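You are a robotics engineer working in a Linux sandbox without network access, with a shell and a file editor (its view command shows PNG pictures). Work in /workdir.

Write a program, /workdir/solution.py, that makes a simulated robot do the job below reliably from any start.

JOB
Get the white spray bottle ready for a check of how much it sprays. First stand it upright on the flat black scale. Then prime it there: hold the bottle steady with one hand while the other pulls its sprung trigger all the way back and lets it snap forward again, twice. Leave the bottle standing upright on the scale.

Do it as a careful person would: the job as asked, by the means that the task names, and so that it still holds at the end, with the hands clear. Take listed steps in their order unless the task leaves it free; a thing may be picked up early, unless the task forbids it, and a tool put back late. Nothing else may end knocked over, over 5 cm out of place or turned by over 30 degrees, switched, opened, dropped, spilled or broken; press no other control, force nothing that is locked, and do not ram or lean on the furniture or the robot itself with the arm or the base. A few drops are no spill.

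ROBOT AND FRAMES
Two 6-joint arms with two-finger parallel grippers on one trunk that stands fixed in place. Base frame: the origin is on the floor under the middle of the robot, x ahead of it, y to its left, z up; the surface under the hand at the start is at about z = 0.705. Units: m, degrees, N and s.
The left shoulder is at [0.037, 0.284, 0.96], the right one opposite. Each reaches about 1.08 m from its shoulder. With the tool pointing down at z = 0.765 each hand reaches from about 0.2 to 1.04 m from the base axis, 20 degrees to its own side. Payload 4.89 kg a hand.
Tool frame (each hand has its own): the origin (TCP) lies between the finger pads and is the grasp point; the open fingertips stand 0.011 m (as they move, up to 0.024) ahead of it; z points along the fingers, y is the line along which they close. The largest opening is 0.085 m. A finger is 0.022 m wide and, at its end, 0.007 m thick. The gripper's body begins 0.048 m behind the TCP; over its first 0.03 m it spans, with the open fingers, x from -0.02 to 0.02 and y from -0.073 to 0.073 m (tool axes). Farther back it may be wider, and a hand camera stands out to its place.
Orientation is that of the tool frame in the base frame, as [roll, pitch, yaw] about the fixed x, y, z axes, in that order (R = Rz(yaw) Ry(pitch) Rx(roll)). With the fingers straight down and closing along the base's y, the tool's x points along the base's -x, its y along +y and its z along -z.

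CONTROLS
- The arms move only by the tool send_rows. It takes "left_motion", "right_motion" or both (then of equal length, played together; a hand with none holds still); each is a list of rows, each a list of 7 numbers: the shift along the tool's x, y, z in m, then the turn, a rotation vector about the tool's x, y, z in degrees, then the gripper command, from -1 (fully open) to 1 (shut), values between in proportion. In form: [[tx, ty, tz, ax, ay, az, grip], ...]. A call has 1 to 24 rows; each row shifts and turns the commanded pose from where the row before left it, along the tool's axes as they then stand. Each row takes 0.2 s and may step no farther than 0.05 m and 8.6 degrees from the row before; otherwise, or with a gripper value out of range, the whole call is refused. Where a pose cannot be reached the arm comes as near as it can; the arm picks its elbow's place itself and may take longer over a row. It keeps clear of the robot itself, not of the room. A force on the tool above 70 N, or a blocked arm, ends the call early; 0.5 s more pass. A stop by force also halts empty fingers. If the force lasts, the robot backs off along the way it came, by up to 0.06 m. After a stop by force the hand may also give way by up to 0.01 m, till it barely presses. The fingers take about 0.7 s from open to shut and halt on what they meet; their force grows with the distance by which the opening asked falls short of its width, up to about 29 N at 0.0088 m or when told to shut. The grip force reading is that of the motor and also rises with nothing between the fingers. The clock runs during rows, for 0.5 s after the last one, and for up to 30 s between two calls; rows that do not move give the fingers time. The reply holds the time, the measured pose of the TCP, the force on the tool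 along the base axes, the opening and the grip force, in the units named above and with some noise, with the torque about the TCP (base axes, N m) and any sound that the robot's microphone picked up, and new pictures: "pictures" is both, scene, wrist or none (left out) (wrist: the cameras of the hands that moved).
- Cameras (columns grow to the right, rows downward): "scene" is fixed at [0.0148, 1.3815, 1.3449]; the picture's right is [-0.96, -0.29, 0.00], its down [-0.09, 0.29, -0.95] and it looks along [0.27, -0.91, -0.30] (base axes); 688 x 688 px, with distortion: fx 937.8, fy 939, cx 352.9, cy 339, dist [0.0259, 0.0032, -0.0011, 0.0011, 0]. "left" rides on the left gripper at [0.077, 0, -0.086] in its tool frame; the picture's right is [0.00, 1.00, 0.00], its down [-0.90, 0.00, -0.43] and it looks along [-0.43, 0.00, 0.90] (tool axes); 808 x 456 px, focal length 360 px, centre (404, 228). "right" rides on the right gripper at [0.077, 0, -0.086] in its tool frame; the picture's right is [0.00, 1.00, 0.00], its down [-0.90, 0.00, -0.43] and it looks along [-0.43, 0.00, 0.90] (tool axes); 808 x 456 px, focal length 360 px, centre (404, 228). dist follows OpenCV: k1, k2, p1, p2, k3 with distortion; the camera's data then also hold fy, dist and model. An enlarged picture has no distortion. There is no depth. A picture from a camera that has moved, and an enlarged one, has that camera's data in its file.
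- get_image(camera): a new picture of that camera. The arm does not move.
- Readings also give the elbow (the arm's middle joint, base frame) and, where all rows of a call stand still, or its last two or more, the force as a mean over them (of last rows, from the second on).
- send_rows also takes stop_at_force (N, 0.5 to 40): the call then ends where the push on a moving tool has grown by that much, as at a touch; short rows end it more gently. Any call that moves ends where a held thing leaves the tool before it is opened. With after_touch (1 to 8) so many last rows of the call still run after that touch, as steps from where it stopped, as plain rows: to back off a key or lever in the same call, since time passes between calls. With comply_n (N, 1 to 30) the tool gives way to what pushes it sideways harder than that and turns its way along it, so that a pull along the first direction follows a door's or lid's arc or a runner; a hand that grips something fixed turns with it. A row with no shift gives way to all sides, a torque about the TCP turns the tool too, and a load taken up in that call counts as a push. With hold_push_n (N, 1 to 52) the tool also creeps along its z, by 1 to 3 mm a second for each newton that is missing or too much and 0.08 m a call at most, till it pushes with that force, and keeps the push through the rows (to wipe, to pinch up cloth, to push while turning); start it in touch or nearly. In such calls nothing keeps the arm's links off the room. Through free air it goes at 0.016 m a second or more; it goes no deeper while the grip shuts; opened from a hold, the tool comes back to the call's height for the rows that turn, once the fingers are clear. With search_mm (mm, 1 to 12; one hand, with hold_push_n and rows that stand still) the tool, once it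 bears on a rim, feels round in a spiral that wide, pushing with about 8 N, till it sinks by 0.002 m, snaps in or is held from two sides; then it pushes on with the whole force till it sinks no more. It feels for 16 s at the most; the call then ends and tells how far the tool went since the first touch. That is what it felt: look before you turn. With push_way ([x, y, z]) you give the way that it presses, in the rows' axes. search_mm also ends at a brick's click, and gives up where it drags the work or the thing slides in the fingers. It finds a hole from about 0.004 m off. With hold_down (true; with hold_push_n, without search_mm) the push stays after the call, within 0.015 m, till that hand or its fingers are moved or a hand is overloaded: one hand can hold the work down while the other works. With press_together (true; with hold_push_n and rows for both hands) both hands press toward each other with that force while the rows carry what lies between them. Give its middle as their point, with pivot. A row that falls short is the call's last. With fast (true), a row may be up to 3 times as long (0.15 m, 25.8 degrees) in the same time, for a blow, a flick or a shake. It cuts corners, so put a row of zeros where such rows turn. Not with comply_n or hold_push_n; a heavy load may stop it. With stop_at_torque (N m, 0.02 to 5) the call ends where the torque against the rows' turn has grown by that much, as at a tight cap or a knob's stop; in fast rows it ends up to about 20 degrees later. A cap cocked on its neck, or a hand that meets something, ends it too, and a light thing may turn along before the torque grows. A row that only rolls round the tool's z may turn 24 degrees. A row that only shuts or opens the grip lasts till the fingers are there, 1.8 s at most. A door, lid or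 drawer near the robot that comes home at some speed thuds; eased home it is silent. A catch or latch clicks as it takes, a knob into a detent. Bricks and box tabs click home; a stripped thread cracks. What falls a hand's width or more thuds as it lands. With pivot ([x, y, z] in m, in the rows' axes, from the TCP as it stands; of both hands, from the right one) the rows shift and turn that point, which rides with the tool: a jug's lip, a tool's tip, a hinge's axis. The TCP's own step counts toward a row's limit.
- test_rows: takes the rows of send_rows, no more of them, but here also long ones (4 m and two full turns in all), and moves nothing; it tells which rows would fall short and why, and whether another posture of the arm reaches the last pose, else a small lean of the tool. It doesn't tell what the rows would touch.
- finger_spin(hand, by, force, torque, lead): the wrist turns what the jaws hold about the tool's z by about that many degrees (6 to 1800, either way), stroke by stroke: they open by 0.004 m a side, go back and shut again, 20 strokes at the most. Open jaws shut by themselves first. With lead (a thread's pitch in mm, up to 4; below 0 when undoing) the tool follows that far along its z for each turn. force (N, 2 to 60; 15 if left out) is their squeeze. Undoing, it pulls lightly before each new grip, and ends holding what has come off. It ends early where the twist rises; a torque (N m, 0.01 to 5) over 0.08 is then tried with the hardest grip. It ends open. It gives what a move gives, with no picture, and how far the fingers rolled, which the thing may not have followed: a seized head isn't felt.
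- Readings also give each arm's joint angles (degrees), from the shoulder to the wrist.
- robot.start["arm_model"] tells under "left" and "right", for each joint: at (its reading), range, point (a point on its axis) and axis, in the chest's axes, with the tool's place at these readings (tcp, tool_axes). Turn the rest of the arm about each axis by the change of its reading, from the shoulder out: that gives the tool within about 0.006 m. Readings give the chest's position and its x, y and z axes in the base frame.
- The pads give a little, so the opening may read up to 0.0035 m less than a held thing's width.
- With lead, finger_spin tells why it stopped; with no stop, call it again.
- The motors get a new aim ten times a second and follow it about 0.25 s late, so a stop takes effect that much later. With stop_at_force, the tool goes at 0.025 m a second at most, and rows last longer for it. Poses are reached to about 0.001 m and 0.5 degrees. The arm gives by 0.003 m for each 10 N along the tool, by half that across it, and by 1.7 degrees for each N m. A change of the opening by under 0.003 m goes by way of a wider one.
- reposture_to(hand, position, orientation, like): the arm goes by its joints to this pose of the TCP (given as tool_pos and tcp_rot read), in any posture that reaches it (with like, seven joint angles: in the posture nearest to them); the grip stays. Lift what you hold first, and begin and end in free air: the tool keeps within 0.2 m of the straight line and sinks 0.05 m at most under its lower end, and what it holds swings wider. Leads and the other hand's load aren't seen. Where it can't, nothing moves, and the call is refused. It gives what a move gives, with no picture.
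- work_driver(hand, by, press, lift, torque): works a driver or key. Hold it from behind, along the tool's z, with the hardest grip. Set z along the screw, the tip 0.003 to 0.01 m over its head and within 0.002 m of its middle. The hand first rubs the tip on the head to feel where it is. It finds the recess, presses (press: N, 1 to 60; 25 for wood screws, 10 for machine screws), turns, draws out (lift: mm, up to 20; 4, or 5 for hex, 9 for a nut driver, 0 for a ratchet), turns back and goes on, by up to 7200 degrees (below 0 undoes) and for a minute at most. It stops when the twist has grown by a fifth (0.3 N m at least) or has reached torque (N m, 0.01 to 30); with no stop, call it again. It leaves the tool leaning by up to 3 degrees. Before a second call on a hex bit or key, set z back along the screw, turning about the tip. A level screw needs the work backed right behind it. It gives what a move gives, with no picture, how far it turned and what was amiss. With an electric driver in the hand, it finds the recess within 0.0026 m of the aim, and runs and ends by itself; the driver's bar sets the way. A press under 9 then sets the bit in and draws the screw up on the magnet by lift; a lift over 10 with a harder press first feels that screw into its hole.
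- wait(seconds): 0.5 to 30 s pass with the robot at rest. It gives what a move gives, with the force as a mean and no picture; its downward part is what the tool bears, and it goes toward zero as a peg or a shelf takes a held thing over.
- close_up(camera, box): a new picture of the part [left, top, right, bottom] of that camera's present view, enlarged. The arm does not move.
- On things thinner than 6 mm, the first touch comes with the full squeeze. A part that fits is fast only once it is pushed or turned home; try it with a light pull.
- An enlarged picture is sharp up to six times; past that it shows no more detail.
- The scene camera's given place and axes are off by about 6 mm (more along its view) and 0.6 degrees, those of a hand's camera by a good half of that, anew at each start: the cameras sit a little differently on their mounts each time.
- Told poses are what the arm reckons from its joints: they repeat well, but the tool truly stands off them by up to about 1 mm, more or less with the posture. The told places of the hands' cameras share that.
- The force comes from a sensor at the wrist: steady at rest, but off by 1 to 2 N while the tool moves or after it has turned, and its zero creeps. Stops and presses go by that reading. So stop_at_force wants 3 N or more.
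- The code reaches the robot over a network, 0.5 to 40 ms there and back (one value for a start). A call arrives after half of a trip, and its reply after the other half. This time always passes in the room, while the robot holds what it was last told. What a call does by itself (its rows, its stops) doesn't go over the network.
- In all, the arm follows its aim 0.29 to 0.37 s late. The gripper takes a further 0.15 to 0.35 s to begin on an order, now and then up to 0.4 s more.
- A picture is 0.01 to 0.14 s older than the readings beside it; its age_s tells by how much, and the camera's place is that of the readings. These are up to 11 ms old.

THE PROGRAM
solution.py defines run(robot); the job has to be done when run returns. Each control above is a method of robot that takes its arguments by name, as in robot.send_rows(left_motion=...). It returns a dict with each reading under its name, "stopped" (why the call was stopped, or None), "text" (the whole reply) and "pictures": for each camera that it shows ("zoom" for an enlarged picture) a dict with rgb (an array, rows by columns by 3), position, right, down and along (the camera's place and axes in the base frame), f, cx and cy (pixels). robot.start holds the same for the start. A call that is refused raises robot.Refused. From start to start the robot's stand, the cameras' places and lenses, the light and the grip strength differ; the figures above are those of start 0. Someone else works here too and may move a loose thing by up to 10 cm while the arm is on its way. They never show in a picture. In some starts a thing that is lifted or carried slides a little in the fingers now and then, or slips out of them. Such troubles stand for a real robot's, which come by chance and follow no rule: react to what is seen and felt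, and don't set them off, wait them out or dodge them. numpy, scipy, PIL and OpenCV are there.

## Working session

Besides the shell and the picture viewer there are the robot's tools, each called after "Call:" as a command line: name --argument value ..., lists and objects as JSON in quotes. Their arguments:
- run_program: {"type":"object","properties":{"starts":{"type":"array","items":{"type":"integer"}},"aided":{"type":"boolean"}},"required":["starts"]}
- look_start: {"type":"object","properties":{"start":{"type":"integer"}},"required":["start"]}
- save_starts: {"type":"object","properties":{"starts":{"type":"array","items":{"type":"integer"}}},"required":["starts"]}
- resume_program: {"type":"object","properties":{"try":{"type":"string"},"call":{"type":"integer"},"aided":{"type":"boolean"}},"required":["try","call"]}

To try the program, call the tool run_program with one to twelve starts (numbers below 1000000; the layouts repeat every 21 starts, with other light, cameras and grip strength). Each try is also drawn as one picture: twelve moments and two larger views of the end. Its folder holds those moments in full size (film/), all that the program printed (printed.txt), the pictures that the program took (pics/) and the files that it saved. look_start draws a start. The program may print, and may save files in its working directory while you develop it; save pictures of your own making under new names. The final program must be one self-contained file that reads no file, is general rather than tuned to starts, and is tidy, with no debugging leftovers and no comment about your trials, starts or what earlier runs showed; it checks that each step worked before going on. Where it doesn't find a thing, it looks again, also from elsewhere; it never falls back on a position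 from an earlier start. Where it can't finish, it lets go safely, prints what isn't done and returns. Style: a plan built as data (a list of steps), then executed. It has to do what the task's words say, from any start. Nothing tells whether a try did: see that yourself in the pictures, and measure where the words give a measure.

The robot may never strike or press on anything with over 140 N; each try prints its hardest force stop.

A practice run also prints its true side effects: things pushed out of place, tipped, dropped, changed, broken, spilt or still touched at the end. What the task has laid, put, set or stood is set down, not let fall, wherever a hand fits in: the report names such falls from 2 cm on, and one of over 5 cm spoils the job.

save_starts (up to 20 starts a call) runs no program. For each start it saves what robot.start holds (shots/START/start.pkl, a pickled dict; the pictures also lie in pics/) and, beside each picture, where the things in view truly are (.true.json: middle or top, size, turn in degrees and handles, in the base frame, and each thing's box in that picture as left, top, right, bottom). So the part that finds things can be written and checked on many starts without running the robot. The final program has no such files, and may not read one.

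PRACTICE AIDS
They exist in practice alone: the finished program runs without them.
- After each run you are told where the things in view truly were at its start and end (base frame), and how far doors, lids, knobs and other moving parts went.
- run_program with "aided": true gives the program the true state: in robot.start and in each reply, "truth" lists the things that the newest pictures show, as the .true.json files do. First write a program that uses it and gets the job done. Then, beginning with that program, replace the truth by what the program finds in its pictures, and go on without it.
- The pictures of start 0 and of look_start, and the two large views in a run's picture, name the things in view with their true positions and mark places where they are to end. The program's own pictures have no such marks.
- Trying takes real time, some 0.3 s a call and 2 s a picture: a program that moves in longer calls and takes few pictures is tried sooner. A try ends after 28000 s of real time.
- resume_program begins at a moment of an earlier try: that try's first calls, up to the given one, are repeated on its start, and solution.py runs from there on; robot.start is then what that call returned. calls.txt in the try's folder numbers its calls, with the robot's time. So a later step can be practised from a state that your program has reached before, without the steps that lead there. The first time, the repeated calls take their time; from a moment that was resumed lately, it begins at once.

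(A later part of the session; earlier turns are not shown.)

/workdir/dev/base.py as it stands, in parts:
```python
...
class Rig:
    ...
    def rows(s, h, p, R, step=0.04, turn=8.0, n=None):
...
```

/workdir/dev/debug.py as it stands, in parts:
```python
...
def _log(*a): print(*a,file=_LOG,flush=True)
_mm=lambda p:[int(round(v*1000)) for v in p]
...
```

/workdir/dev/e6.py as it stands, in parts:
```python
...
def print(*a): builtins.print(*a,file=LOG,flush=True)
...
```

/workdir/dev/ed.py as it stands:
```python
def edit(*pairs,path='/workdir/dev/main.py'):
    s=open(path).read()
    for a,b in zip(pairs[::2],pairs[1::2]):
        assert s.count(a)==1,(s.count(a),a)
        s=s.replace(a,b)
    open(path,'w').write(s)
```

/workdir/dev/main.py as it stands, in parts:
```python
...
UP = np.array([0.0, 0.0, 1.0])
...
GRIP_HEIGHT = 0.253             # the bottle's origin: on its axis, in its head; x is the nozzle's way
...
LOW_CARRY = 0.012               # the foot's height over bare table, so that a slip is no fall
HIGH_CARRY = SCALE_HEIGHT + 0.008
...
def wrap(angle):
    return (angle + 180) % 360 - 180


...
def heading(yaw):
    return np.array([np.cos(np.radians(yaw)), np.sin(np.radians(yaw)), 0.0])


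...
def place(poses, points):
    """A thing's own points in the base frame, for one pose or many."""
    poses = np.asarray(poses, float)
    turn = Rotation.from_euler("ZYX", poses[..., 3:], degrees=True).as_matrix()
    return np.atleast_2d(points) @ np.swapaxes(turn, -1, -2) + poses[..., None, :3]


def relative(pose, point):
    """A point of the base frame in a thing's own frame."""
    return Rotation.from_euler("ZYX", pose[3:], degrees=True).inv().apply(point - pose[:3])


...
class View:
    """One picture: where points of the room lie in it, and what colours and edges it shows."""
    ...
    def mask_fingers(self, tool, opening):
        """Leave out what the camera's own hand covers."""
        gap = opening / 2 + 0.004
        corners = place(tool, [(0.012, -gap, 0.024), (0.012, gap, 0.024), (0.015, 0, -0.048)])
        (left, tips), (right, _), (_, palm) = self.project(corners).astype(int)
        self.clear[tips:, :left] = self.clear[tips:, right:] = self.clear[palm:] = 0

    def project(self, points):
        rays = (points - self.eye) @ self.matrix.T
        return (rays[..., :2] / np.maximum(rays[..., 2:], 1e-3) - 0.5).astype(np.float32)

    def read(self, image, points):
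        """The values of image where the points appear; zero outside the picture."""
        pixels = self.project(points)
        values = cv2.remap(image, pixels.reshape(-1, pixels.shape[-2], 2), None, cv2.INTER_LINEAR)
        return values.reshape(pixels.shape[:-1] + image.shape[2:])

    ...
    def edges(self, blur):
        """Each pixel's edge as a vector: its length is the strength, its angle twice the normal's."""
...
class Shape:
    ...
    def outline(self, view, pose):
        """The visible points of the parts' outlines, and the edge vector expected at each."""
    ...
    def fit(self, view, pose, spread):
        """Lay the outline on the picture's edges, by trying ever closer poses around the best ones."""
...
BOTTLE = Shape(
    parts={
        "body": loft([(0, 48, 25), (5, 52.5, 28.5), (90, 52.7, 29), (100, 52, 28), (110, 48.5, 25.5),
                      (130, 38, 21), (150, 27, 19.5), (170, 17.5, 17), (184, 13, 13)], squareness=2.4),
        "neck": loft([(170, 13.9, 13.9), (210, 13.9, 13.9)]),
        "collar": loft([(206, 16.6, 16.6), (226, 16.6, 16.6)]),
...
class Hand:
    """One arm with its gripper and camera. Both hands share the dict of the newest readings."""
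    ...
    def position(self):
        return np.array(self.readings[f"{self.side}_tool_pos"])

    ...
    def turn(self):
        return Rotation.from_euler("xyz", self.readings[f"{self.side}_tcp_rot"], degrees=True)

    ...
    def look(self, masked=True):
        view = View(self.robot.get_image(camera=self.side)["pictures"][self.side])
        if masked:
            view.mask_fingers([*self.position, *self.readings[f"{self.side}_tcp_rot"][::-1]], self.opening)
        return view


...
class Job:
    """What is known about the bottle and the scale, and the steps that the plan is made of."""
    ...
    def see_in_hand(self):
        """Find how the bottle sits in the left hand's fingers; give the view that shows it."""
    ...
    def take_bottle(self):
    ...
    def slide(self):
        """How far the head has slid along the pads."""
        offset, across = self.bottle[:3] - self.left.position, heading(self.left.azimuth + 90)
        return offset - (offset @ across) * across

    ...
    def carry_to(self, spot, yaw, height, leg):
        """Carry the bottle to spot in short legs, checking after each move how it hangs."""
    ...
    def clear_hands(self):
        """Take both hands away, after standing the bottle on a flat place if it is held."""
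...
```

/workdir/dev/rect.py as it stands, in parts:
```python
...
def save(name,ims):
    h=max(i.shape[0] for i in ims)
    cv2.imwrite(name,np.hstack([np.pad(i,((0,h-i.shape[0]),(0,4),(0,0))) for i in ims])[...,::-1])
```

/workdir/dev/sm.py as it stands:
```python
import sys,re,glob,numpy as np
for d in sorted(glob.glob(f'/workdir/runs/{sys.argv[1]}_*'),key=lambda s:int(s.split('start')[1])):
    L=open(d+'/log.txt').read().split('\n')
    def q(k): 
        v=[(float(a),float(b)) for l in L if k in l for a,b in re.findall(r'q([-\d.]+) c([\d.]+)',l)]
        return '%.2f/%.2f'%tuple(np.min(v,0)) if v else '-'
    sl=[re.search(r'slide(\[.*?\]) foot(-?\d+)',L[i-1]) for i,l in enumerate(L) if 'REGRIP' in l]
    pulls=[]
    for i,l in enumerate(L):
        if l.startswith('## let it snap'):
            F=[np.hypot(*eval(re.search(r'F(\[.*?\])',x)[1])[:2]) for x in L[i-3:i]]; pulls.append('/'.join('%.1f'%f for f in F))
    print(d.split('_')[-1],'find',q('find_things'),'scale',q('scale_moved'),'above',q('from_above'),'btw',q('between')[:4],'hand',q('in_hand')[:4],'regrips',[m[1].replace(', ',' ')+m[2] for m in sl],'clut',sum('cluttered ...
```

```bash
cd /workdir; python3 dev/sm.py 012; cp dev/main.py dev/main_v1.py; ls runs/012_start103/pics | tr '\n' ' ' | cut -c1-300
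```

```text
start100 find 0.59/0.91 scale 0.54/0.84 above 0.46/0.62 btw 0.52 hand 0.50 regrips ['[-2 0 -14]0'] clut 0 clicks 2 ['10.5/11.3/15.0', '10.6/11.1/15.2'] restarts 0 
start101 find 0.58/0.96 scale 0.56/0.93 above 0.45/0.62 btw 0.51 hand 0.48 regrips [] clut 0 clicks 2 ['11.2/12.3/16.0', '10.0/10.5/14.5'] restarts 0 
start102 find 0.57/0.95 scale 0.55/0.91 above 0.46/0.61 btw 0.54 hand 0.51 regrips [] clut 0 clicks 2 ['10.1/11.1/15.1', '11.4/12.0/16.0'] restarts 0 
start103 find 0.59/0.96 scale 0.57/0.93 above 0.47/0.60 btw 0.51 hand 0.47 regrips ['[5 0 8]32', '[6 0 9]34'] clut 0 clicks 2 ['11.0/11.5/15.7', '10.7/12.1/16.5'] restarts 0 
start104 find 0.59/0.97 scale 0.55/0.95 above 0.48/0.59 btw 0.51 hand 0.49 regrips ['[1 0 -6]21'] clut 0 clicks 2 ['10.7/11.9/16.1', '10.8/11.5/15.6'] restarts 0 
start105 find 0.58/0.95 scale 0.52/0.92 above 0.47/0.62 btw 0.54 hand 0.50 regrips ['[1 2 -7]24'] clut 0 clicks 2 ['10.8/11.8/15.8', '10.7/11.5/15.3'] restarts 0 
start106 find 0.59/0.94 scale 0.54/0.90 above 0.46/0.59 btw 0.53 hand 0.52 regrips [] clut 0 clicks 2 ['10.9/12.0/15.5', '10.4/11.1/14.6'] restarts 0 
start107 find 0.58/0.93 scale 0.54/0.90 above 0.45/0.62 btw 0.51 hand 0.51 regrips [] clut 0 clicks 2 ['11.3/12.2/15.4', '10.5/13.2/18.0'] restarts 0 
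000_left.json 000_left.png 000_right.json 000_right.png 000_scene.json 000_scene.png 005_right.json 005_right.png 009_left.json 009_left.png 012_left.json 012_left.png 015_left.json 015_left.png 017_left.json 017_left.png 019_left.json 019_left.png 022_left.json 022_left.png 024_left.json 024_left.p
```

```bash
cd /workdir; sed 's/, / /g' runs/012_start103/log.txt | grep -B4 -A6 REGRIP | cut -c1-120; sed -n '24,48p' runs/012_start103/calls.txt | cut -c1-60; cat runs/012_start103/pics/024_left.json
```

```text
    see_in_hand  B[540 130 985] [-90.0 0.3 -0.9] q0.52 c0.33 slide[3 0 2] foot26 load7.4 
    see_in_hand  B[540 131 985] [-90.0 0.3 -0.9] q0.52 c0.33 slide[3 1 2] foot27 load7.4 
44.2 l [576 130 983] az-43 F[-1.0 0.2 -8.4] o24.1  
    see_in_hand  B[581 130 991] [-42.3 0.9 -0.5] q0.47 c0.30 slide[5 0 8] foot32 load8.4 
  REGRIP
46.0 l [576 129 976] az-42 F[0.1 -0.1 -6.0] o24.1 row 5 (left hand): FORCE 
46.8 l [577 129 976] az-42 F[0.4 -0.7 -1.1] o24.1  
49.3 l [577 129 976] az-42 F[0.1 -0.2 -0.8] o32.4  
    see_in_hand  B[579 131 977] [-42.4 0.7 -0.3] q0.52 c0.32 slide[2 1 0] foot18 load0.8 
51.2 l [576 129 976] az-42 F[0.1 -0.1 0.0] o24.1  
    see_in_hand  B[578 131 979] [-42.2 0.1 -0.6] q0.47 c0.33 slide[2 2 2] foot20 load-0.8 
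52.6 l [576 129 983] az-42 F[-0.1 0.1 -8.4] o24.1  
    see_in_hand  B[582 129 993] [-41.5 1.4 -0.7] q0.48 c0.33 slide[6 0 9] foot34 load7.6 
  REGRIP
54.0 l [570 131 984] az-42 F[0.7 -0.1 -8.4] o24.1  
55.6 l [571 131 976] az-42 F[-1.0 0.0 -5.4] o24.1 row 5 (left hand): FORCE 
56.4 l [571 131 976] az-42 F[-1.6 0.0 -2.8] o24.1  
58.9 l [571 131 976] az-42 F[-1.0 -0.0 -0.4] o32.4  
    see_in_hand  B[572 132 976] [-42.6 0.2 -0.6] q0.54 c0.32 slide[2 1 0] foot18 load-0.4 
60.8 l [571 131 976] az-42 F[-1.1 -0.3 0.5] o24.1  
24 32.6 s get_image
25 33.9 s send_rows
26 33.9 s get_image
27 36.4 s send_rows
28 36.4 s get_image
29 38.9 s send_rows
30 38.9 s get_image
31 41.4 s send_rows
32 41.4 s get_image
33 41.8 s get_image
34 44.2 s send_rows
35 44.3 s get_image
36 46.0 s send_rows
37 46.8 s send_rows
38 49.3 s send_rows
39 49.3 s get_image
40 51.2 s send_rows
41 51.3 s get_image
42 52.6 s send_rows
43 52.7 s get_image
44 54.0 s send_rows
45 55.6 s send_rows
46 56.4 s send_rows
47 58.9 s send_rows
48 58.9 s get_image
{"position": [0.4183, 0.1503, 1.0572], "right": [1.0, -0.0007, -0.0014], "down": [0.0, -0.9037, 0.4282], "along": [-0.0017, -0.4282, -0.9037], "f": 359.9, "cx": 404.0, "cy": 228.0, "age_s": 0.046}
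```

```bash
cd /workdir; cat > dev/t6.py <<'E'
import sys,json; sys.path.insert(0,'/workdir/dev')
from main import *
from PIL import Image
np.set_printoptions(suppress=True,linewidth=200)
def load(f):
    p=json.load(open(f+'.json')); p['rgb']=np.array(Image.open(f+'.png').convert('RGB')); return p
ims=[]
for f,pos,az,poses in(('035',[.576,.130,.983],-42.5,[[.581,.130,.991,-42.3,.9,-.5],[.578,.131,.984,-42.4,.5,-.5]]),('043',[.576,.129,.983],-42.3,[[.582,.129,.993,-41.5,1.4,-.7],[.578,.131,.984,-42.4,.5,-.5]])):
    p=load(f'/workdir/runs/012_start103/pics/{f}_left'); v=View(p); v.mask_fingers([*pos,az+180,0,180],.024)
    for pose in poses:
        m=BOTTLE.fit(v,pose,[.0005,.0005,.0003,.3,.2,.2]); print(m)
        im=cv2.resize(p['rgb'][60:,324:484],None,fx=2,fy=2,interpolation=cv2.INTER_CUBIC)
        pts,_=BOTTLE.outline(v,m.pose)
        for u in (v.project(place(m.pose,pts))-[324,60])*2+.5: cv2.circle(im,tuple(int(round(a)) for a in u),0,(0,255,0),-1)
        ims.append(im)
Image.fromarray(np.hstack(ims)).save('/tmp/m.png')
E
python3 dev/t6.py
```

```text
Traceback (most recent call last):
  File "/workdir/dev/t6.py", line 9, in <module>
    p=load(f'/workdir/runs/012_start103/pics/{f}_left'); v=View(p); v.mask_fingers([*pos,az+180,0,180],.024)
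  File "/workdir/dev/t6.py", line 6, in load
    p=json.load(open(f+'.json')); p['rgb']=np.array(Image.open(f+'.png').convert('RGB')); return p
                ~~~~^^^^^^^^^^^
FileNotFoundError: [Errno 2] No such file or directory: '/workdir/runs/012_start103/pics/035_left.json'
```

View /tmp/m.png

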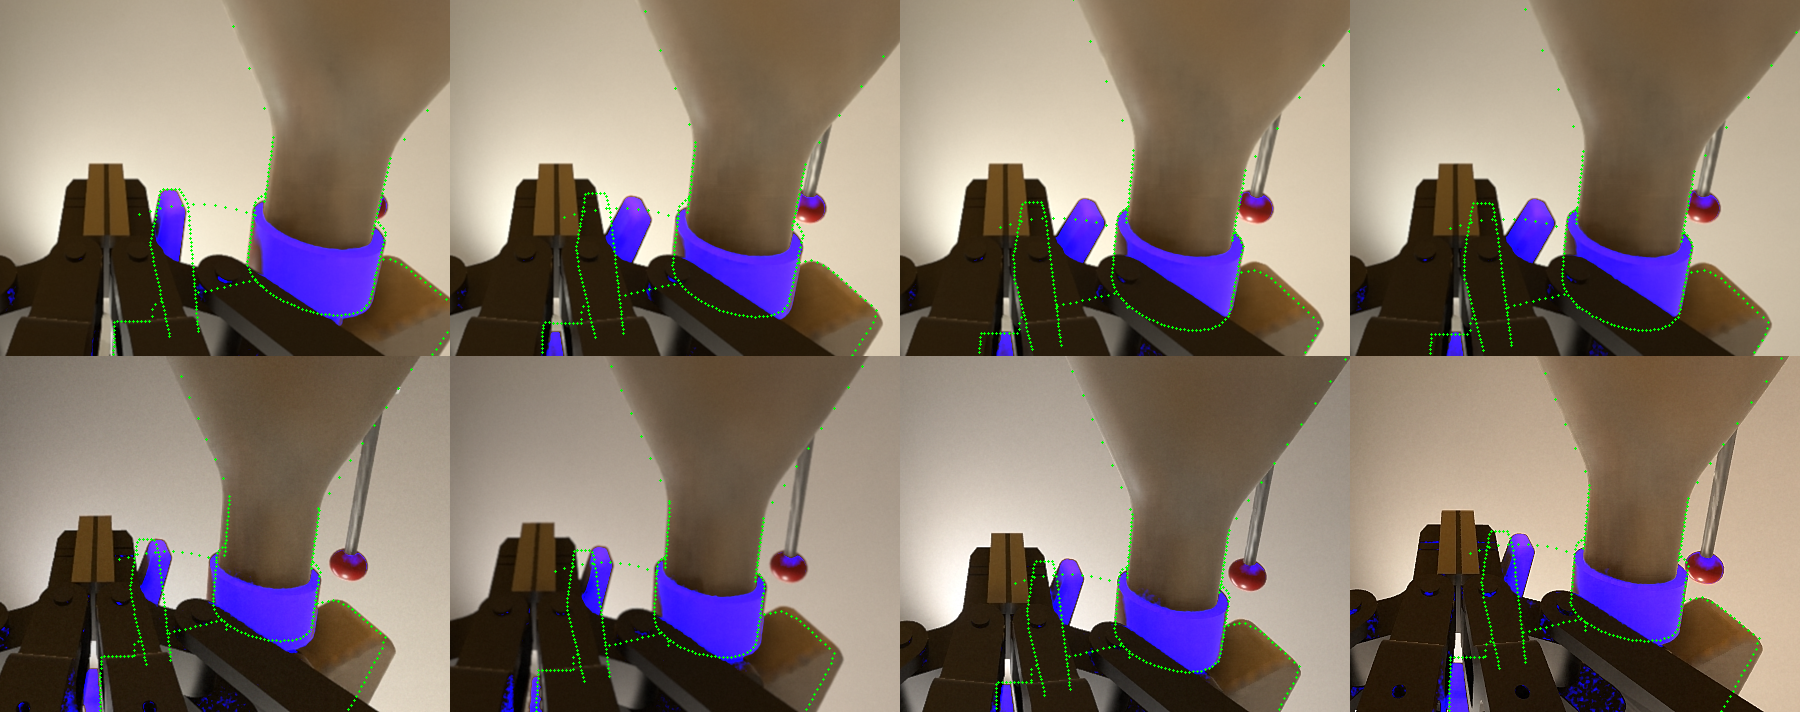

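```bash
cd /workdir; ls runs/012_start103/pics/*.png | xargs -n1 basename | tr '\n' ' '; grep -c get_image runs/012_start103/calls.txt
```

```text
000_left.png 000_right.png 000_scene.png 005_right.png 009_left.png 012_left.png 015_left.png 017_left.png 019_left.png 022_left.png 024_left.png 027_left.png 028_right.png 029_left.png 031_left.png 033_left.png 036_left.png 038_left.png 039_left.png 042_left.png 047_left.png 049_left.png 051_left.png 057_left.png 060_left.png 062_left.png 064_left.png 065_right.png 069_left.png 072_left.png 075_left.png 078_left.png 095_right.png 105_right.png 111_left.png 113_right.png 114_left.png 34
```

```bash
cd /workdir; sed -i "s/'035'/'042'/; s/'043'/'051'/" dev/t6.py; python3 dev/t6.py
```

```text
Match(pose=array([  0.58139962,   0.12940399,   0.99171927, -41.9788968 ,   1.08931243,  -0.582985  ]), outline=np.float32(0.4879517), colours=np.float32(0.32015094))
Match(pose=array([  0.57756162,   0.13193979,   0.98452982, -42.69659558,  -0.15217088,  -0.58053966]), outline=np.float32(0.47749484), colours=np.float32(0.32730085))
Match(pose=array([  0.58202122,   0.12942698,   0.99370489, -41.29125456,   1.33018904,  -0.69416338]), outline=np.float32(0.47631824), colours=np.float32(0.3474595))
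Match(pose=array([  0.57833676,   0.13157025,   0.98592763, -42.20624925,   0.20337764,  -0.66896193]), outline=np.float32(0.474811), colours=np.float32(0.32597613))
```

View /tmp/m.png

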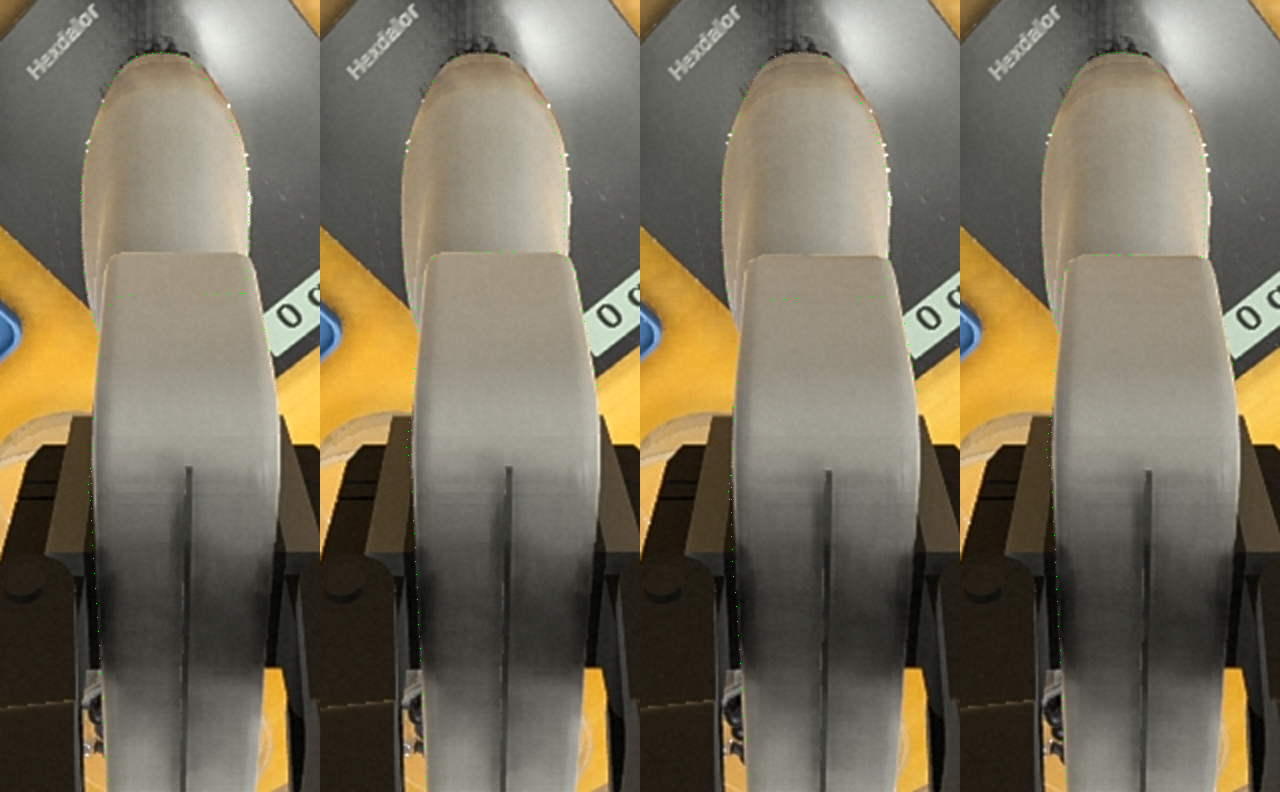

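```bash
cd /workdir; python3 - <<'E'
import sys; sys.path.insert(0,'dev')
from ed import edit
edit('''        """Lay the outline on the picture's edges, by trying ever closer poses around the best ones."""
        random = np.random.default_rng(0)
        pose, scatter = np.array(pose, float), np.diag(np.square(spread))
''','''        """Lay the outline on the picture's edges, by trying ever closer poses around the best ones.

        Of poses that fit about equally well, the one nearer to the guess wins.
        """
        def doubt(poses):
            return 0.003 * np.square((poses - guess) / np.maximum(spread, 1e-3)).sum(-1)

        random = np.random.default_rng(0)
        pose, scatter = np.array(guess, float), np.diag(np.square(spread))
''','def fit(self, view, pose, spread):','def fit(self, view, guess, spread):',
'''            scores = (view.read(view.edges(2 ** round(np.log2(blur))), placed) * expected).sum((1, 2))
''','''            edges = view.read(view.edges(2 ** round(np.log2(blur))), placed)
            scores = (edges * expected).sum(2).mean(1) - doubt(poses)
''','''* expected).sum(1).mean()
''','''* expected).sum(1).mean() - doubt(pose)
''')
E
cat > dev/t7.py <<'E'
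import sys,json; sys.path.insert(0,'/workdir/dev')
from main import *; import data
from PIL import Image
np.set_printoptions(suppress=True,linewidth=200)
class R:
    start={}
    def get_image(s,camera): return {'pictures':{camera:s.p}}
r=R(); job=Job(r); bias={};E=[]
for f,h,p,st,b,T in data.load(['open','shut','held']):
    s=f.split('/')[0]; r.p=p; job.left.readings.update(st)
    true=np.array([*(b['foot']+GRIP_HEIGHT*UP),b['yaw'],0,0])
    if 'open' in f:
        if s not in bias: bias[s]=relative(true,BOTTLE.fit(job.left.look(),true,[.004,.004,.005,3,0,0]).pose[:3])
        continue
    job.height_error=bias[s][2]; job.see_in_hand()
    e=relative(true,job.bottle[:3])-bias[s]*[1,1,0]; E.append([*e*1000,wrap(job.bottle[3]-true[3]),*job.bottle[4:]])
    if abs(e).max()>0.003: print(f,np.round(E[-1],1),relative(true,st['left_tool_pos']).round(3))
E=np.array(E); print(len(E),E.mean(0).round(2),E.std(0).round(2))
for f,pos,az in(('042',[.576,.130,.983],-42.5),('051',[.576,.129,.983],-42.3)):
    f=f'/workdir/runs/012_start103/pics/{f}_left'; r.p=json.load(open(f+'.json')); r.p['rgb']=np.array(Image.open(f+'.png').convert('RGB'))
    job.left.readings.update(left_tool_pos=pos,left_tcp_rot=[180,0,az+180]); job.height_error=0.001; job.see_in_hand(); print(job.slide().round(4))
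E
python3 dev/t7.py
```

```text
009_start11/d34_held.pkl [-3.5  0.4  0.8 -0.2 -1.2 -0.3] [-0.004  0.001  0.001]
009_start11/d35_held.pkl [-3.   0.2  1.  -0.2 -0.8 -0.3] [-0.003  0.     0.001]
009_start17/d49_held.pkl [-3.2 -0.9 -2.3  0.1 -1.1  0.5] [-0.004 -0.001 -0.   ]
009_start17/d54_held.pkl [-3.9 -1.1 -1.   0.2 -0.7  0.9] [-0.005 -0.001  0.   ]
163 [ 0.5  -0.26  0.39  0.    0.25  0.23] [0.99 0.67 0.81 0.26 0.35 0.41]
[-0.0001  0.0001  0.0009]
[-0.      0.      0.0023]
```

```bash
cd /workdir; cat > dev/stress.py <<'E'

# ==== practice harness: emulated troubles
_run=run; _FULL=list(PLAN)
def run(robot):
    global PLAN
    rng=np.random.default_rng(int(robot.start['left_tool_pos'][0]*1e4)); U=rng.uniform
    S=dict(at=[],mode='',tilt=0,job=None,stale=None,regrips=0,b=None)
    init=Job.__init__
    def ji(self,robot):
        init(self,robot)
        if S['job']: self.left.readings.update(S['job'].left.readings)
        S['job']=self
    Job.__init__=ji
    send=Hand.send
    class Proxy:
        start=robot.start; Refused=robot.Refused; loose=None
        def get_image(s,**k): return robot.get_image(**k)
        def send_rows(s,**k):
            if s.loose is not None:
                for row in k['left_motion'][s.loose:s.loose+4]: row[6]=1-2*S['open']/0.085
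                s.loose=None
            r=robot.send_rows(**k)
            for t in r.get('truth') or []:
                if t['name']=='spray bottle': S['tilt']=max(S['tilt'],t['tilt']); S['b']=t
            return r
    px=Proxy()
    def hs(self,rows,**k):
        j=S['job']
        if self.side=='left' and j.lifted and k.get('stop_at_force')==4 and S['at']:
            x=self.position[0]-edge+0.029; dx=self.turn.apply(rows[0][:3])[0]
            if x+dx*len(rows)>S['at'][0]:
                i=int(max(0,(S['at'].pop(0)-x)/max(dx,1e-4)))
                if S['mode']=='mid':
                    _log('  INJECT mid'); px.loose=max(0,i-2); return send(self,rows,**k)
                if i: send(self,rows[:i])
                _log('  INJECT between'); c=self.command; self.command=1-2*S['open']/0.085; send(self,[[0]*6]); self.command=c; send(self,[[0]*6])
        return send(self,rows,**k)
    Hand.send=hs
    find=Job.find_things
    def jf(self):
        find(self)
        if S['stale'] is not None:
            getattr(self,S['stale'][0])[:2]+=S['stale'][1]; S['stale']=None
    jf.__name__='find_things'; Job.find_things=jf
    rg=Job.regrip
    def jr(self): S['regrips']+=1; rg(self)
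    Job.regrip=jr
    pan=np.array([t for t in robot.start['truth'] if t['name']=='kitchen scale pan'][0]['top']); edge=pan[0]-0.092
    for n in range(7):
        at=sorted(U(-0.03,0.045,rng.integers(1,3)).round(3).tolist()); mode=['mid','between'][n%2]
        d=heading(U(-180,180))[:2]*U(0.02,0.1)
        stale=[None,('bottle',d),('scale',d*[0.4,1])][n%3]
        S.update(at=list(at),mode=mode,tilt=0,regrips=0,stale=stale,open=[0.028,0.028,0.034][rng.integers(3)])
        _log('#### CASE',n,at,mode,stale)
        PLAN=_FULL[:5]; _run(px)
        print(n,at,mode,S['open'],stale and (stale[0],_mm(stale[1])),'regrips',S['regrips'],'maxtilt',S['tilt'],'off',_mm(np.subtract(S['b']['centre'],pan)[:2]))
        if S['b']['tilt']>10: return
        S['at']=[]; j=S['job']; _log('#### back')
        j.take_bottle()
        j.carry_to(pan-[0.04,0,0],-90,HIGH_CARRY,0.1); j.carry_to(pan-[0.16,0,0],-90,HIGH_CARRY,0.04)
        j.carry_to(pan-[0.197+U(-0.025,0.04),0.235+U(-0.1,0.1),0],-90,LOW_CARRY,0.11); j.carry_to(j.left.position,U(-50,50),LOW_CARRY,0.1)
        j.clear_hands()
E
sed 's/print("Done: .*/pass/' dev/main.py | cat - dev/debug.py dev/stress.py > solution.py
```

```text
(no output)
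```

Call:
run_program --starts '[101,102,106]' --aided true

```text
start 101: the program ran to its end; ended at 814 s after 693 calls; force stops 0; side effects: none; picture: runs/013_start101/film.png
truly, at the start (base frame, m): spray bottle middle [0.383, -0.1, 0.84], turned -180.0 degrees; kitchen scale pan top [0.577, 0.135, 0.723], turned 90.0 degrees; spray bottle trigger middle [0.419, -0.1, 0.93], turned to -0.0 degrees (shut 0.0, open 20.0); press lever middle [0.547, 0.399, 0.947], turned to -0.0 degrees (shut 0.0, open 110.0); press ram middle [0.58, 0.35, 0.86], slid to -0.0 (shut 0.0, open 0.048); lock barrel middle [0.564, -0.328, 0.717], turned -152.0 degrees; lock barrel middle [0.58, -0.346, 0.717], turned 43.0 degrees; lock barrel middle [0.553, -0.35, 0.716], turned 108.0 degrees; lock barrel middle [0.582, -0.369, 0.717], turned -155.0 degrees; lock barrel middle [0.559, -0.371, 0.716], turned -9.0 degrees; lock barrel middle [0.522, -0.364, 0.717], turned -129.0 degrees; white parts tray middle [0.532, -0.275, 0.712], turned 90.0 degrees; lock plunger middle [0.582, -0.234, 0.714], turned 177.0 degrees; lock plunger middle [0.569, -0.212, 0.714], turned -112.0 degrees; lock plunger middle [0.545, -0.204, 0.714], turned -98.0 degrees; lock plunger middle [0.579, -0.191, 0.714], turned -136.0 degrees
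truly, at the end (base frame, m): spray bottle middle [0.387, -0.003, 0.84], turned -152.0 degrees; kitchen scale pan top [0.581, 0.135, 0.723], turned 90.0 degrees; spray bottle trigger middle [0.419, 0.014, 0.93], turned to -0.0 degrees (shut 0.0, open 20.0); lock barrel middle [0.559, -0.371, 0.716], turned -9.0 degrees; lock barrel middle [0.553, -0.35, 0.716], turned 108.0 degrees; lock barrel middle [0.582, -0.369, 0.717], turned -155.0 degrees; lock barrel middle [0.564, -0.328, 0.717], turned -152.0 degrees; lock barrel middle [0.58, -0.346, 0.717], turned 43.0 degrees; cord lock middle [0.514, -0.024, 0.718], turned 40.0 degrees; lock spring middle [0.531, -0.293, 0.711], turned -118.0 degrees; cord lock button middle [0.522, -0.033, 0.715], slid to -0.0 (shut 0.0, open 0.004); white parts tray middle [0.532, -0.275, 0.712], turned 90.0 degrees; cord lock middle [0.548, -0.078, 0.718], turned 130.0 degrees; blue sample tray middle [0.532, -0.06, 0.712], turned 90.0 degrees; cord lock button middle [0.527, -0.118, 0.715], slid to -0.0 (shut 0.0, open 0.004); cord lock middle [0.538, -0.114, 0.718], turned -70.0 degrees
truly, parts that move: spray bottle trigger turns from 0 (shut) to 20 (open) degrees: -0 at the start, -0 to -0 on the way, -0 at the end; press lever turns from 0 (shut) to 110 (open) degrees: -0 at the start, -0 to -0 on the way, -0 at the end; press ram slides from 0 (shut) to 48 (open) mm: -0 at the start, -0 to -0 on the way, -0 at the end; kitchen scale tare button slides from 0 (shut) to 2 (open) mm: -0 at the start, -0 to -0 on the way, -0 at the end; cord lock button slides from 0 (shut) to 4 (open) mm: -0 at the start, -0 to -0 on the way, -0 at the end
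0 [0.003, 0.037] mid 0.028 None regrips 2 maxtilt 1 off [0, 6]
1 [-0.007, 0.01] between 0.028 ('bottle', [23, 30]) regrips 2 maxtilt 7 off [-1, 2]
2 [0.021] mid 0.028 ('scale', [21, -37]) regrips 1 maxtilt 2 off [2, 7]
3 [-0.017, 0.032] between 0.028 None regrips 2 maxtilt 1 off [1, 2]
4 [0.022, 0.023] mid 0.034 ('bottle', [-37, -3]) regrips 2 maxtilt 1 off [2, 7]
5 [0.009, 0.021] between 0.034 ('scale', [-21, -16]) regrips 2 maxtilt 5 off [1, 4]
6 [0.017, 0.042] mid 0.028 None regrips 2 maxtilt 1 off [3, 5]

start 102: the program ran to its end; ended at 985 s after 838 calls; force stops 0; side effects: none; picture: runs/013_start102/film.png
truly, at the start (base frame, m): spray bottle middle [0.383, -0.1, 0.84], turned 180.0 degrees; kitchen scale pan top [0.577, 0.135, 0.723], turned 90.0 degrees; spray bottle trigger middle [0.419, -0.1, 0.93], turned to -0.0 degrees (shut 0.0, open 20.0); press lever middle [0.547, 0.399, 0.947], turned to -0.0 degrees (shut 0.0, open 110.0); press ram middle [0.58, 0.35, 0.86], slid to -0.0 (shut 0.0, open 0.048); lock plunger middle [0.582, -0.234, 0.714], turned 177.0 degrees; lock plunger middle [0.569, -0.212, 0.714], turned -112.0 degrees; lock barrel middle [0.564, -0.328, 0.717], turned -152.0 degrees; lock plunger middle [0.579, -0.191, 0.714], turned -136.0 degrees; lock plunger middle [0.545, -0.204, 0.714], turned -98.0 degrees; lock plunger middle [0.557, -0.183, 0.714], turned 129.0 degrees; lock barrel middle [0.58, -0.346, 0.717], turned 43.0 degrees; white parts tray middle [0.532, -0.275, 0.712], turned 90.0 degrees; lock barrel middle [0.553, -0.35, 0.716], turned 108.0 degrees; lock plunger middle [0.508, -0.188, 0.714], turned -177.0 degrees; lock barrel middle [0.582, -0.369, 0.717], turned -155.0 degrees
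truly, at the end (base frame, m): spray bottle middle [0.398, -0.171, 0.84], turned -166.0 degrees; kitchen scale pan top [0.577, 0.135, 0.723], turned 90.0 degrees; spray bottle trigger middle [0.433, -0.163, 0.93], turned to -0.0 degrees (shut 0.0, open 20.0); lock barrel middle [0.522, -0.364, 0.717], turned -129.0 degrees; lock barrel middle [0.559, -0.371, 0.716], turned -9.0 degrees; lock barrel middle [0.553, -0.35, 0.716], turned 108.0 degrees; lock barrel middle [0.582, -0.369, 0.717], turned -155.0 degrees; lock barrel middle [0.564, -0.328, 0.717], turned -152.0 degrees; lock barrel middle [0.58, -0.346, 0.717], turned 43.0 degrees; lock plunger middle [0.508, -0.188, 0.714], turned -177.0 degrees; cord lock button middle [0.527, -0.118, 0.715], slid to -0.0 (shut 0.0, open 0.004); cord lock middle [0.538, -0.114, 0.718], turned -70.0 degrees; white parts tray middle [0.532, -0.275, 0.712], turned 90.0 degrees; lock plunger middle [0.545, -0.204, 0.714], turned -98.0 degrees; lock plunger middle [0.557, -0.183, 0.714], turned 129.0 degrees; cord lock middle [0.548, -0.078, 0.718], turned 130.0 degrees
truly, parts that move: spray bottle trigger turns from 0 (shut) to 20 (open) degrees: -0 at the start, -0 to -0 on the way, -0 at the end; press lever turns from 0 (shut) to 110 (open) degrees: -0 at the start, -0 to -0 on the way, -0 at the end; press ram slides from 0 (shut) to 48 (open) mm: -0 at the start, -0 to -0 on the way, -0 at the end; kitchen scale tare button slides from 0 (shut) to 2 (open) mm: -0 at the start, -0 to -0 on the way, -0 at the end; cord lock button slides from 0 (shut) to 4 (open) mm: -0 at the start, -0 to -0 on the way, -0 at the end
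0 [0.004] mid 0.034 None regrips 3 maxtilt 1 off [7, -5]
1 [-0.014] between 0.028 ('bottle', [-7, 53]) regrips 2 maxtilt 1 off [6, -5]
2 [0.031] mid 0.028 ('scale', [-22, 14]) regrips 2 maxtilt 1 off [7, -6]
3 [-0.001, 0.042] between 0.028 None regrips 2 maxtilt 1 off [2, -6]
Could not take the bottle by its head: the bottle does not stand under the hand.
4 [-0.019] mid 0.028 ('bottle', [-72, -39]) regrips 3 maxtilt 2 off [4, -7]
5 [0.017] between 0.034 ('scale', [-31, 52]) regrips 5 maxtilt 1 off [2, -6]
6 [0.021, 0.035] mid 0.028 None regrips 3 maxtilt 1 off [5, -9]

start 106: the program ran to its end; ended at 785 s after 675 calls; force stops 0; side effects: none; picture: runs/013_start106/film.png
truly, at the start (base frame, m): spray bottle middle [0.383, -0.05, 0.84], turned 180.0 degrees; kitchen scale pan top [0.577, 0.185, 0.723], turned 90.0 degrees; spray bottle trigger middle [0.419, -0.05, 0.93], turned to -0.0 degrees (shut 0.0, open 20.0); press lever middle [0.547, 0.449, 0.947], turned to -0.0 degrees (shut 0.0, open 110.0); press ram middle [0.58, 0.4, 0.86], slid to -0.0 (shut 0.0, open 0.048); lock plunger middle [0.545, -0.154, 0.714], turned -98.0 degrees; lock plunger middle [0.569, -0.162, 0.714], turned -112.0 degrees; lock plunger middle [0.557, -0.133, 0.714], turned 129.0 degrees; lock plunger middle [0.508, -0.138, 0.714], turned -177.0 degrees; lock plunger middle [0.579, -0.141, 0.714], turned -136.0 degrees; lock plunger middle [0.582, -0.184, 0.714], turned 177.0 degrees; cord lock middle [0.538, -0.064, 0.718], turned -70.0 degrees; white parts tray middle [0.532, -0.225, 0.712], turned 90.0 degrees; cord lock button middle [0.527, -0.068, 0.715], slid to -0.0 (shut 0.0, open 0.004); cord lock middle [0.572, -0.062, 0.718], turned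 -120.0 degrees; cord lock button middle [0.562, -0.056, 0.715], slid to -0.0 (shut 0.0, open 0.004)
truly, at the end (base frame, m): spray bottle middle [0.37, -0.031, 0.84], turned 149.0 degrees; kitchen scale pan top [0.579, 0.185, 0.723], turned 90.0 degrees; spray bottle trigger middle [0.402, -0.05, 0.93], turned to -0.0 degrees (shut 0.0, open 20.0); lock barrel middle [0.522, -0.314, 0.717], turned -129.0 degrees; lock barrel middle [0.559, -0.321, 0.716], turned -9.0 degrees; lock barrel middle [0.553, -0.3, 0.716], turned 108.0 degrees; lock barrel middle [0.582, -0.319, 0.717], turned -155.0 degrees; lock barrel middle [0.58, -0.296, 0.717], turned 43.0 degrees; lock barrel middle [0.564, -0.278, 0.717], turned -152.0 degrees; cord lock button middle [0.536, -0.073, 0.715], slid to -0.0 (shut 0.0, open 0.004); cord lock middle [0.548, -0.071, 0.718], turned -77.0 degrees; lock plunger middle [0.508, -0.138, 0.714], turned -177.0 degrees; cord lock middle [0.553, 0.017, 0.718], turned 29.0 degrees; cord lock middle [0.564, -0.032, 0.718], turned 139.0 degrees; white parts tray middle [0.532, -0.225, 0.712], turned 90.0 degrees; cord lock button middle [0.559, 0.006, 0.715], slid to -0.0 (shut 0.0, open 0.004)
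truly, parts that move: spray bottle trigger turns from 0 (shut) to 20 (open) degrees: -0 at the start, -0 to -0 on the way, -0 at the end; press lever turns from 0 (shut) to 110 (open) degrees: -0 at the start, -0 to -0 on the way, -0 at the end; press ram slides from 0 (shut) to 48 (open) mm: -0 at the start, -0 to -0 on the way, -0 at the end; cord lock button slides from 0 (shut) to 4 (open) mm: -0 at the start, -0 to -0 on the way, -0 at the end; kitchen scale tare button slides from 0 (shut) to 2 (open) mm: -0 at the start, -0 to -0 on the way, -0 at the end
0 [0.039] mid 0.034 None regrips 1 maxtilt 1 off [2, -6]
1 [0.009, 0.018] between 0.028 ('bottle', [27, 23]) regrips 2 maxtilt 1 off [2, -10]
2 [-0.005, 0.018] mid 0.028 ('scale', [21, -76]) regrips 2 maxtilt 1 off [2, -9]
3 [0.005, 0.016] between 0.028 None regrips 2 maxtilt 8 off [2, -10]
4 [0.017] mid 0.028 ('bottle', [21, 12]) regrips 1 maxtilt 1 off [2, -9]
5 [-0.025] between 0.028 ('scale', [-34, 36]) regrips 1 maxtilt 1 off [3, -4]
6 [-0.002] mid 0.028 None regrips 1 maxtilt 1 off [7, -6]
```

```bash
cd /workdir; cp dev/main.py solution.py; grep -c cluttered runs/013_*/log.txt; f(){ sed 's/, / /g; s/see_in_hand  B\[[^]]*\]/sih/; s/ (left hand)//' | cut -c1-110; }; sed -n '/CASE 2/,/scale_moved/p' runs/013_start106/log.txt | tail -10 | f; echo; sed -n '/CASE 3/,/back/p' runs/013_start106/log.txt | sed -n '/INJECT/,$p' | head -26 | f
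```

```text
runs/013_start101/log.txt:1
runs/013_start102/log.txt:0
runs/013_start106/log.txt:1
    sih [-91.0 0.7 -0.1] q0.58 c0.52 slide[-1 8 -26] foot0 load-0.2 
247.5 l [438 102 958] az-91 F[0.4 -0.1 0.9] o31.6   | b[438 99 0] y89 t0
    sih [-91.0 0.7 -0.2] q0.62 c0.32 slide[-1 0 1] foot1 load-1.3 
249.4 l [438 102 958] az-91 F[-0.1 -0.2 0.9] o24.1   | b[439 99 0] y89 t0
    sih [-91.0 0.8 -0.2] q0.58 c0.34 slide[0 0 1] foot0 load-0.0 
251.1 l [438 102 986] az-91 F[-0.4 0.0 -7.5] o24.1   | b[438 100 28] y89 t0
    sih [-90.9 0.8 -0.2] q0.59 c0.33 slide[0 0 1] foot29 load8.4 
253.0 l [455 104 985] az-91 F[-0.7 -0.3 -7.5] o24.1   | b[454 101 28] y89 t1
    sih [-91.1 0.3 -0.9] q0.58 c0.34 slide[-1 0 1] foot28 load8.4 
    scale_moved  S[597 177 723] [-0.5 0.0 0.0] q0.68 c0.89 True

  INJECT between
375.6 l [459 180 984] az-91 F[-0.4 0.4 -3.0] o27.7   | b[452 178 1] y89 t3
376.8 l [459 180 983] az-91 F[-0.6 0.1 -0.1] o24.4   | b[453 178 1] y89 t3
379.1 l [494 179 983] az-91 F[-2.3 -0.3 0.8] o25.5   | b[475 178 2] y88 t8
    sih [-91.7 1.3 -7.9] q0.36 c0.60 slide[-2 1 -23] foot2 load-0.5 
  REGRIP
381.8 l [460 185 983] az-91 F[0.3 -0.6 -0.2] o24.1   | b[458 181 1] y89 t1
382.6 l [460 184 983] az-91 F[-0.2 -0.9 2.4] o24.1   | b[458 181 1] y89 t1
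384.3 l [460 185 982] az-91 F[-0.2 0.1 0.8] o31.9   | b[456 179 0] y89 t0
    sih [-91.4 0.8 -0.2] q0.52 c0.54 slide[-5 -4 -23] foot1 load-0.5 
386.2 l [460 181 960] az-91 F[-1.1 -0.4 0.4] o31.9   | b[456 179 0] y89 t0
    sih [-91.4 0.7 -0.2] q0.54 c0.41 slide[-5 0 0] foot1 load-0.1 
388.2 l [460 182 960] az-91 F[-1.2 -0.2 0.0] o24.1   | b[458 179 0] y89 t1
    sih [-91.5 0.6 -1.1] q0.53 c0.36 slide[-1 0 1] foot3 load0.4 
389.9 l [460 182 985] az-91 F[-0.3 0.1 -8.4] o24.1   | b[459 179 26] y89 t1
    sih [-91.4 0.4 -0.9] q0.54 c0.34 slide[-1 0 0] foot28 load8.8 
391.2 l [470 181 985] az-91 F[-0.5 -0.1 -8.2] o24.1   | b[469 178 26] y89 t1
  INJECT between
392.5 l [470 181 986] az-91 F[-0.8 -0.1 -2.9] o28.0   | b[468 179 18] y89 t0
393.7 l [469 181 985] az-91 F[-0.6 0.0 -0.2] o24.1   | b[469 179 18] y89 t1
395.3 l [486 180 986] az-91 F[0.3 -0.1 0.4] o24.1 row 5: FORCE  | b[485 178 18] y89 t1
    sih [-90.9 0.5 -0.8] q0.53 c0.36 slide[0 1 -8] foot19 load0.0 
  REGRIP
396.6 l [486 180 986] az-91 F[-0.6 0.1 3.0] o24.1   | b[485 178 18] y89 t1
398.2 l [486 180 985] az-91 F[-0.4 -0.0 1.1] o31.6   | b[483 178 18] y89 t0
    sih [-90.9 0.6 0.3] q0.54 c0.46 slide[-5 0 -7] foot19 load-0.7 
```

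```bash
cd /workdir; f(){ sed 's/, / /g; s/see_in_hand  B\[[^]]*\]/sih/; s/ (left hand)//' | cut -c1-110; }; sed -n '/CASE 2/,/scale_moved/p' runs/013_start106/log.txt | sed -n '/## carry/,/REGRIP/p' | grep -v see_in | f; python3 - <<'E'
import glob,json
from PIL import Image
fs=sorted(glob.glob('/workdir/runs/013_start106/pics/*_right.png'))[1:]
print(len(fs),[f[-13:-10] for f in fs])
W=Image.new('RGB',(200*8,130*3))
for i,f in enumerate(fs[:24]): W.paste(Image.open(f).crop((300,110,500,240)),(200*(i%8),130*(i//8)))
W.save('/tmp/m.png')
E
```

```text
## carry it over the scale
228.8 l [372 -16 971] az-34 F[0.1 -0.1 -8.1] o24.1   | b[375 -17 13] y145 t0
231.8 l [400 24 971] az-83 F[-2.5 0.2 -9.0] o24.1   | b[400 21 13] y97 t0
234.7 l [427 64 971] az-91 F[-0.9 0.3 -8.1] o24.1   | b[426 61 13] y89 t1
    cluttered  True
236.4 l [427 64 984] az-91 F[-0.7 0.4 -8.2] o24.1   | b[426 61 25] y89 t1
  INJECT mid
239.0 l [446 91 983] az-91 F[-0.7 0.9 0.5] o28.0 row 9: FORCE  | b[441 99 0] y91 t1
  REGRIP
23 ['005', '028', '057', '108', '128', '170', '216', '251', '257', '283', '331', '354', '398', '445', '465', '492', '537', '555', '573', '589', '633', '655', '682']
```

View /tmp/m.png

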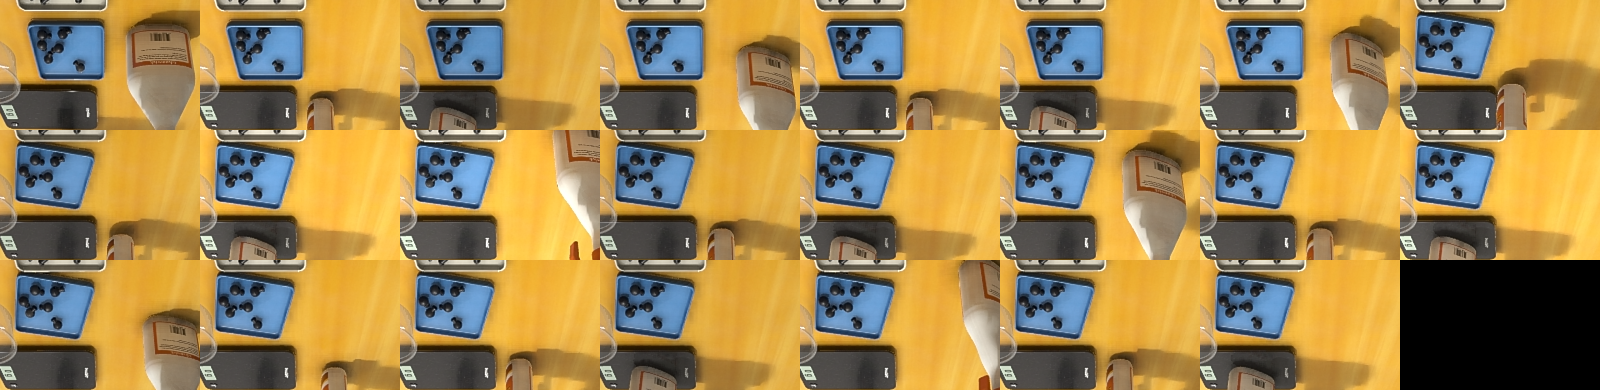

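```bash
cd /workdir; python3 - <<'E'
import glob,json,sys; sys.path.insert(0,'dev')
from main import *
from PIL import Image
fs=[f for f in sorted(glob.glob('/workdir/runs/013_start106/pics/*_left.png')) if 220<int(f[-12:-9])<252]
ims=[]
for f in fs:
    p=json.load(open(f[:-3]+'json')); p['rgb']=np.array(Image.open(f).convert('RGB')); v=View(p)
    g=np.mgrid[620:340:-1,180:-100:-1].transpose(1,2,0)/1000
    im=v.read(v.rgb,np.dstack([g,np.full(g.shape[:2],0.715)])).astype(np.uint8).copy()
    cv2.putText(im,f[-12:-9],(5,20),0,0.6,(0,255,0),2); cv2.line(im,(0,150),(280,150),(0,255,0),1); ims.append(im)
ims=(ims+[ims[0]*0]*12)[:12]
Image.fromarray(np.vstack([np.hstack(ims[:6]),np.hstack(ims[6:])])).save('/tmp/m.png')
E
```

```text
(no output)
```

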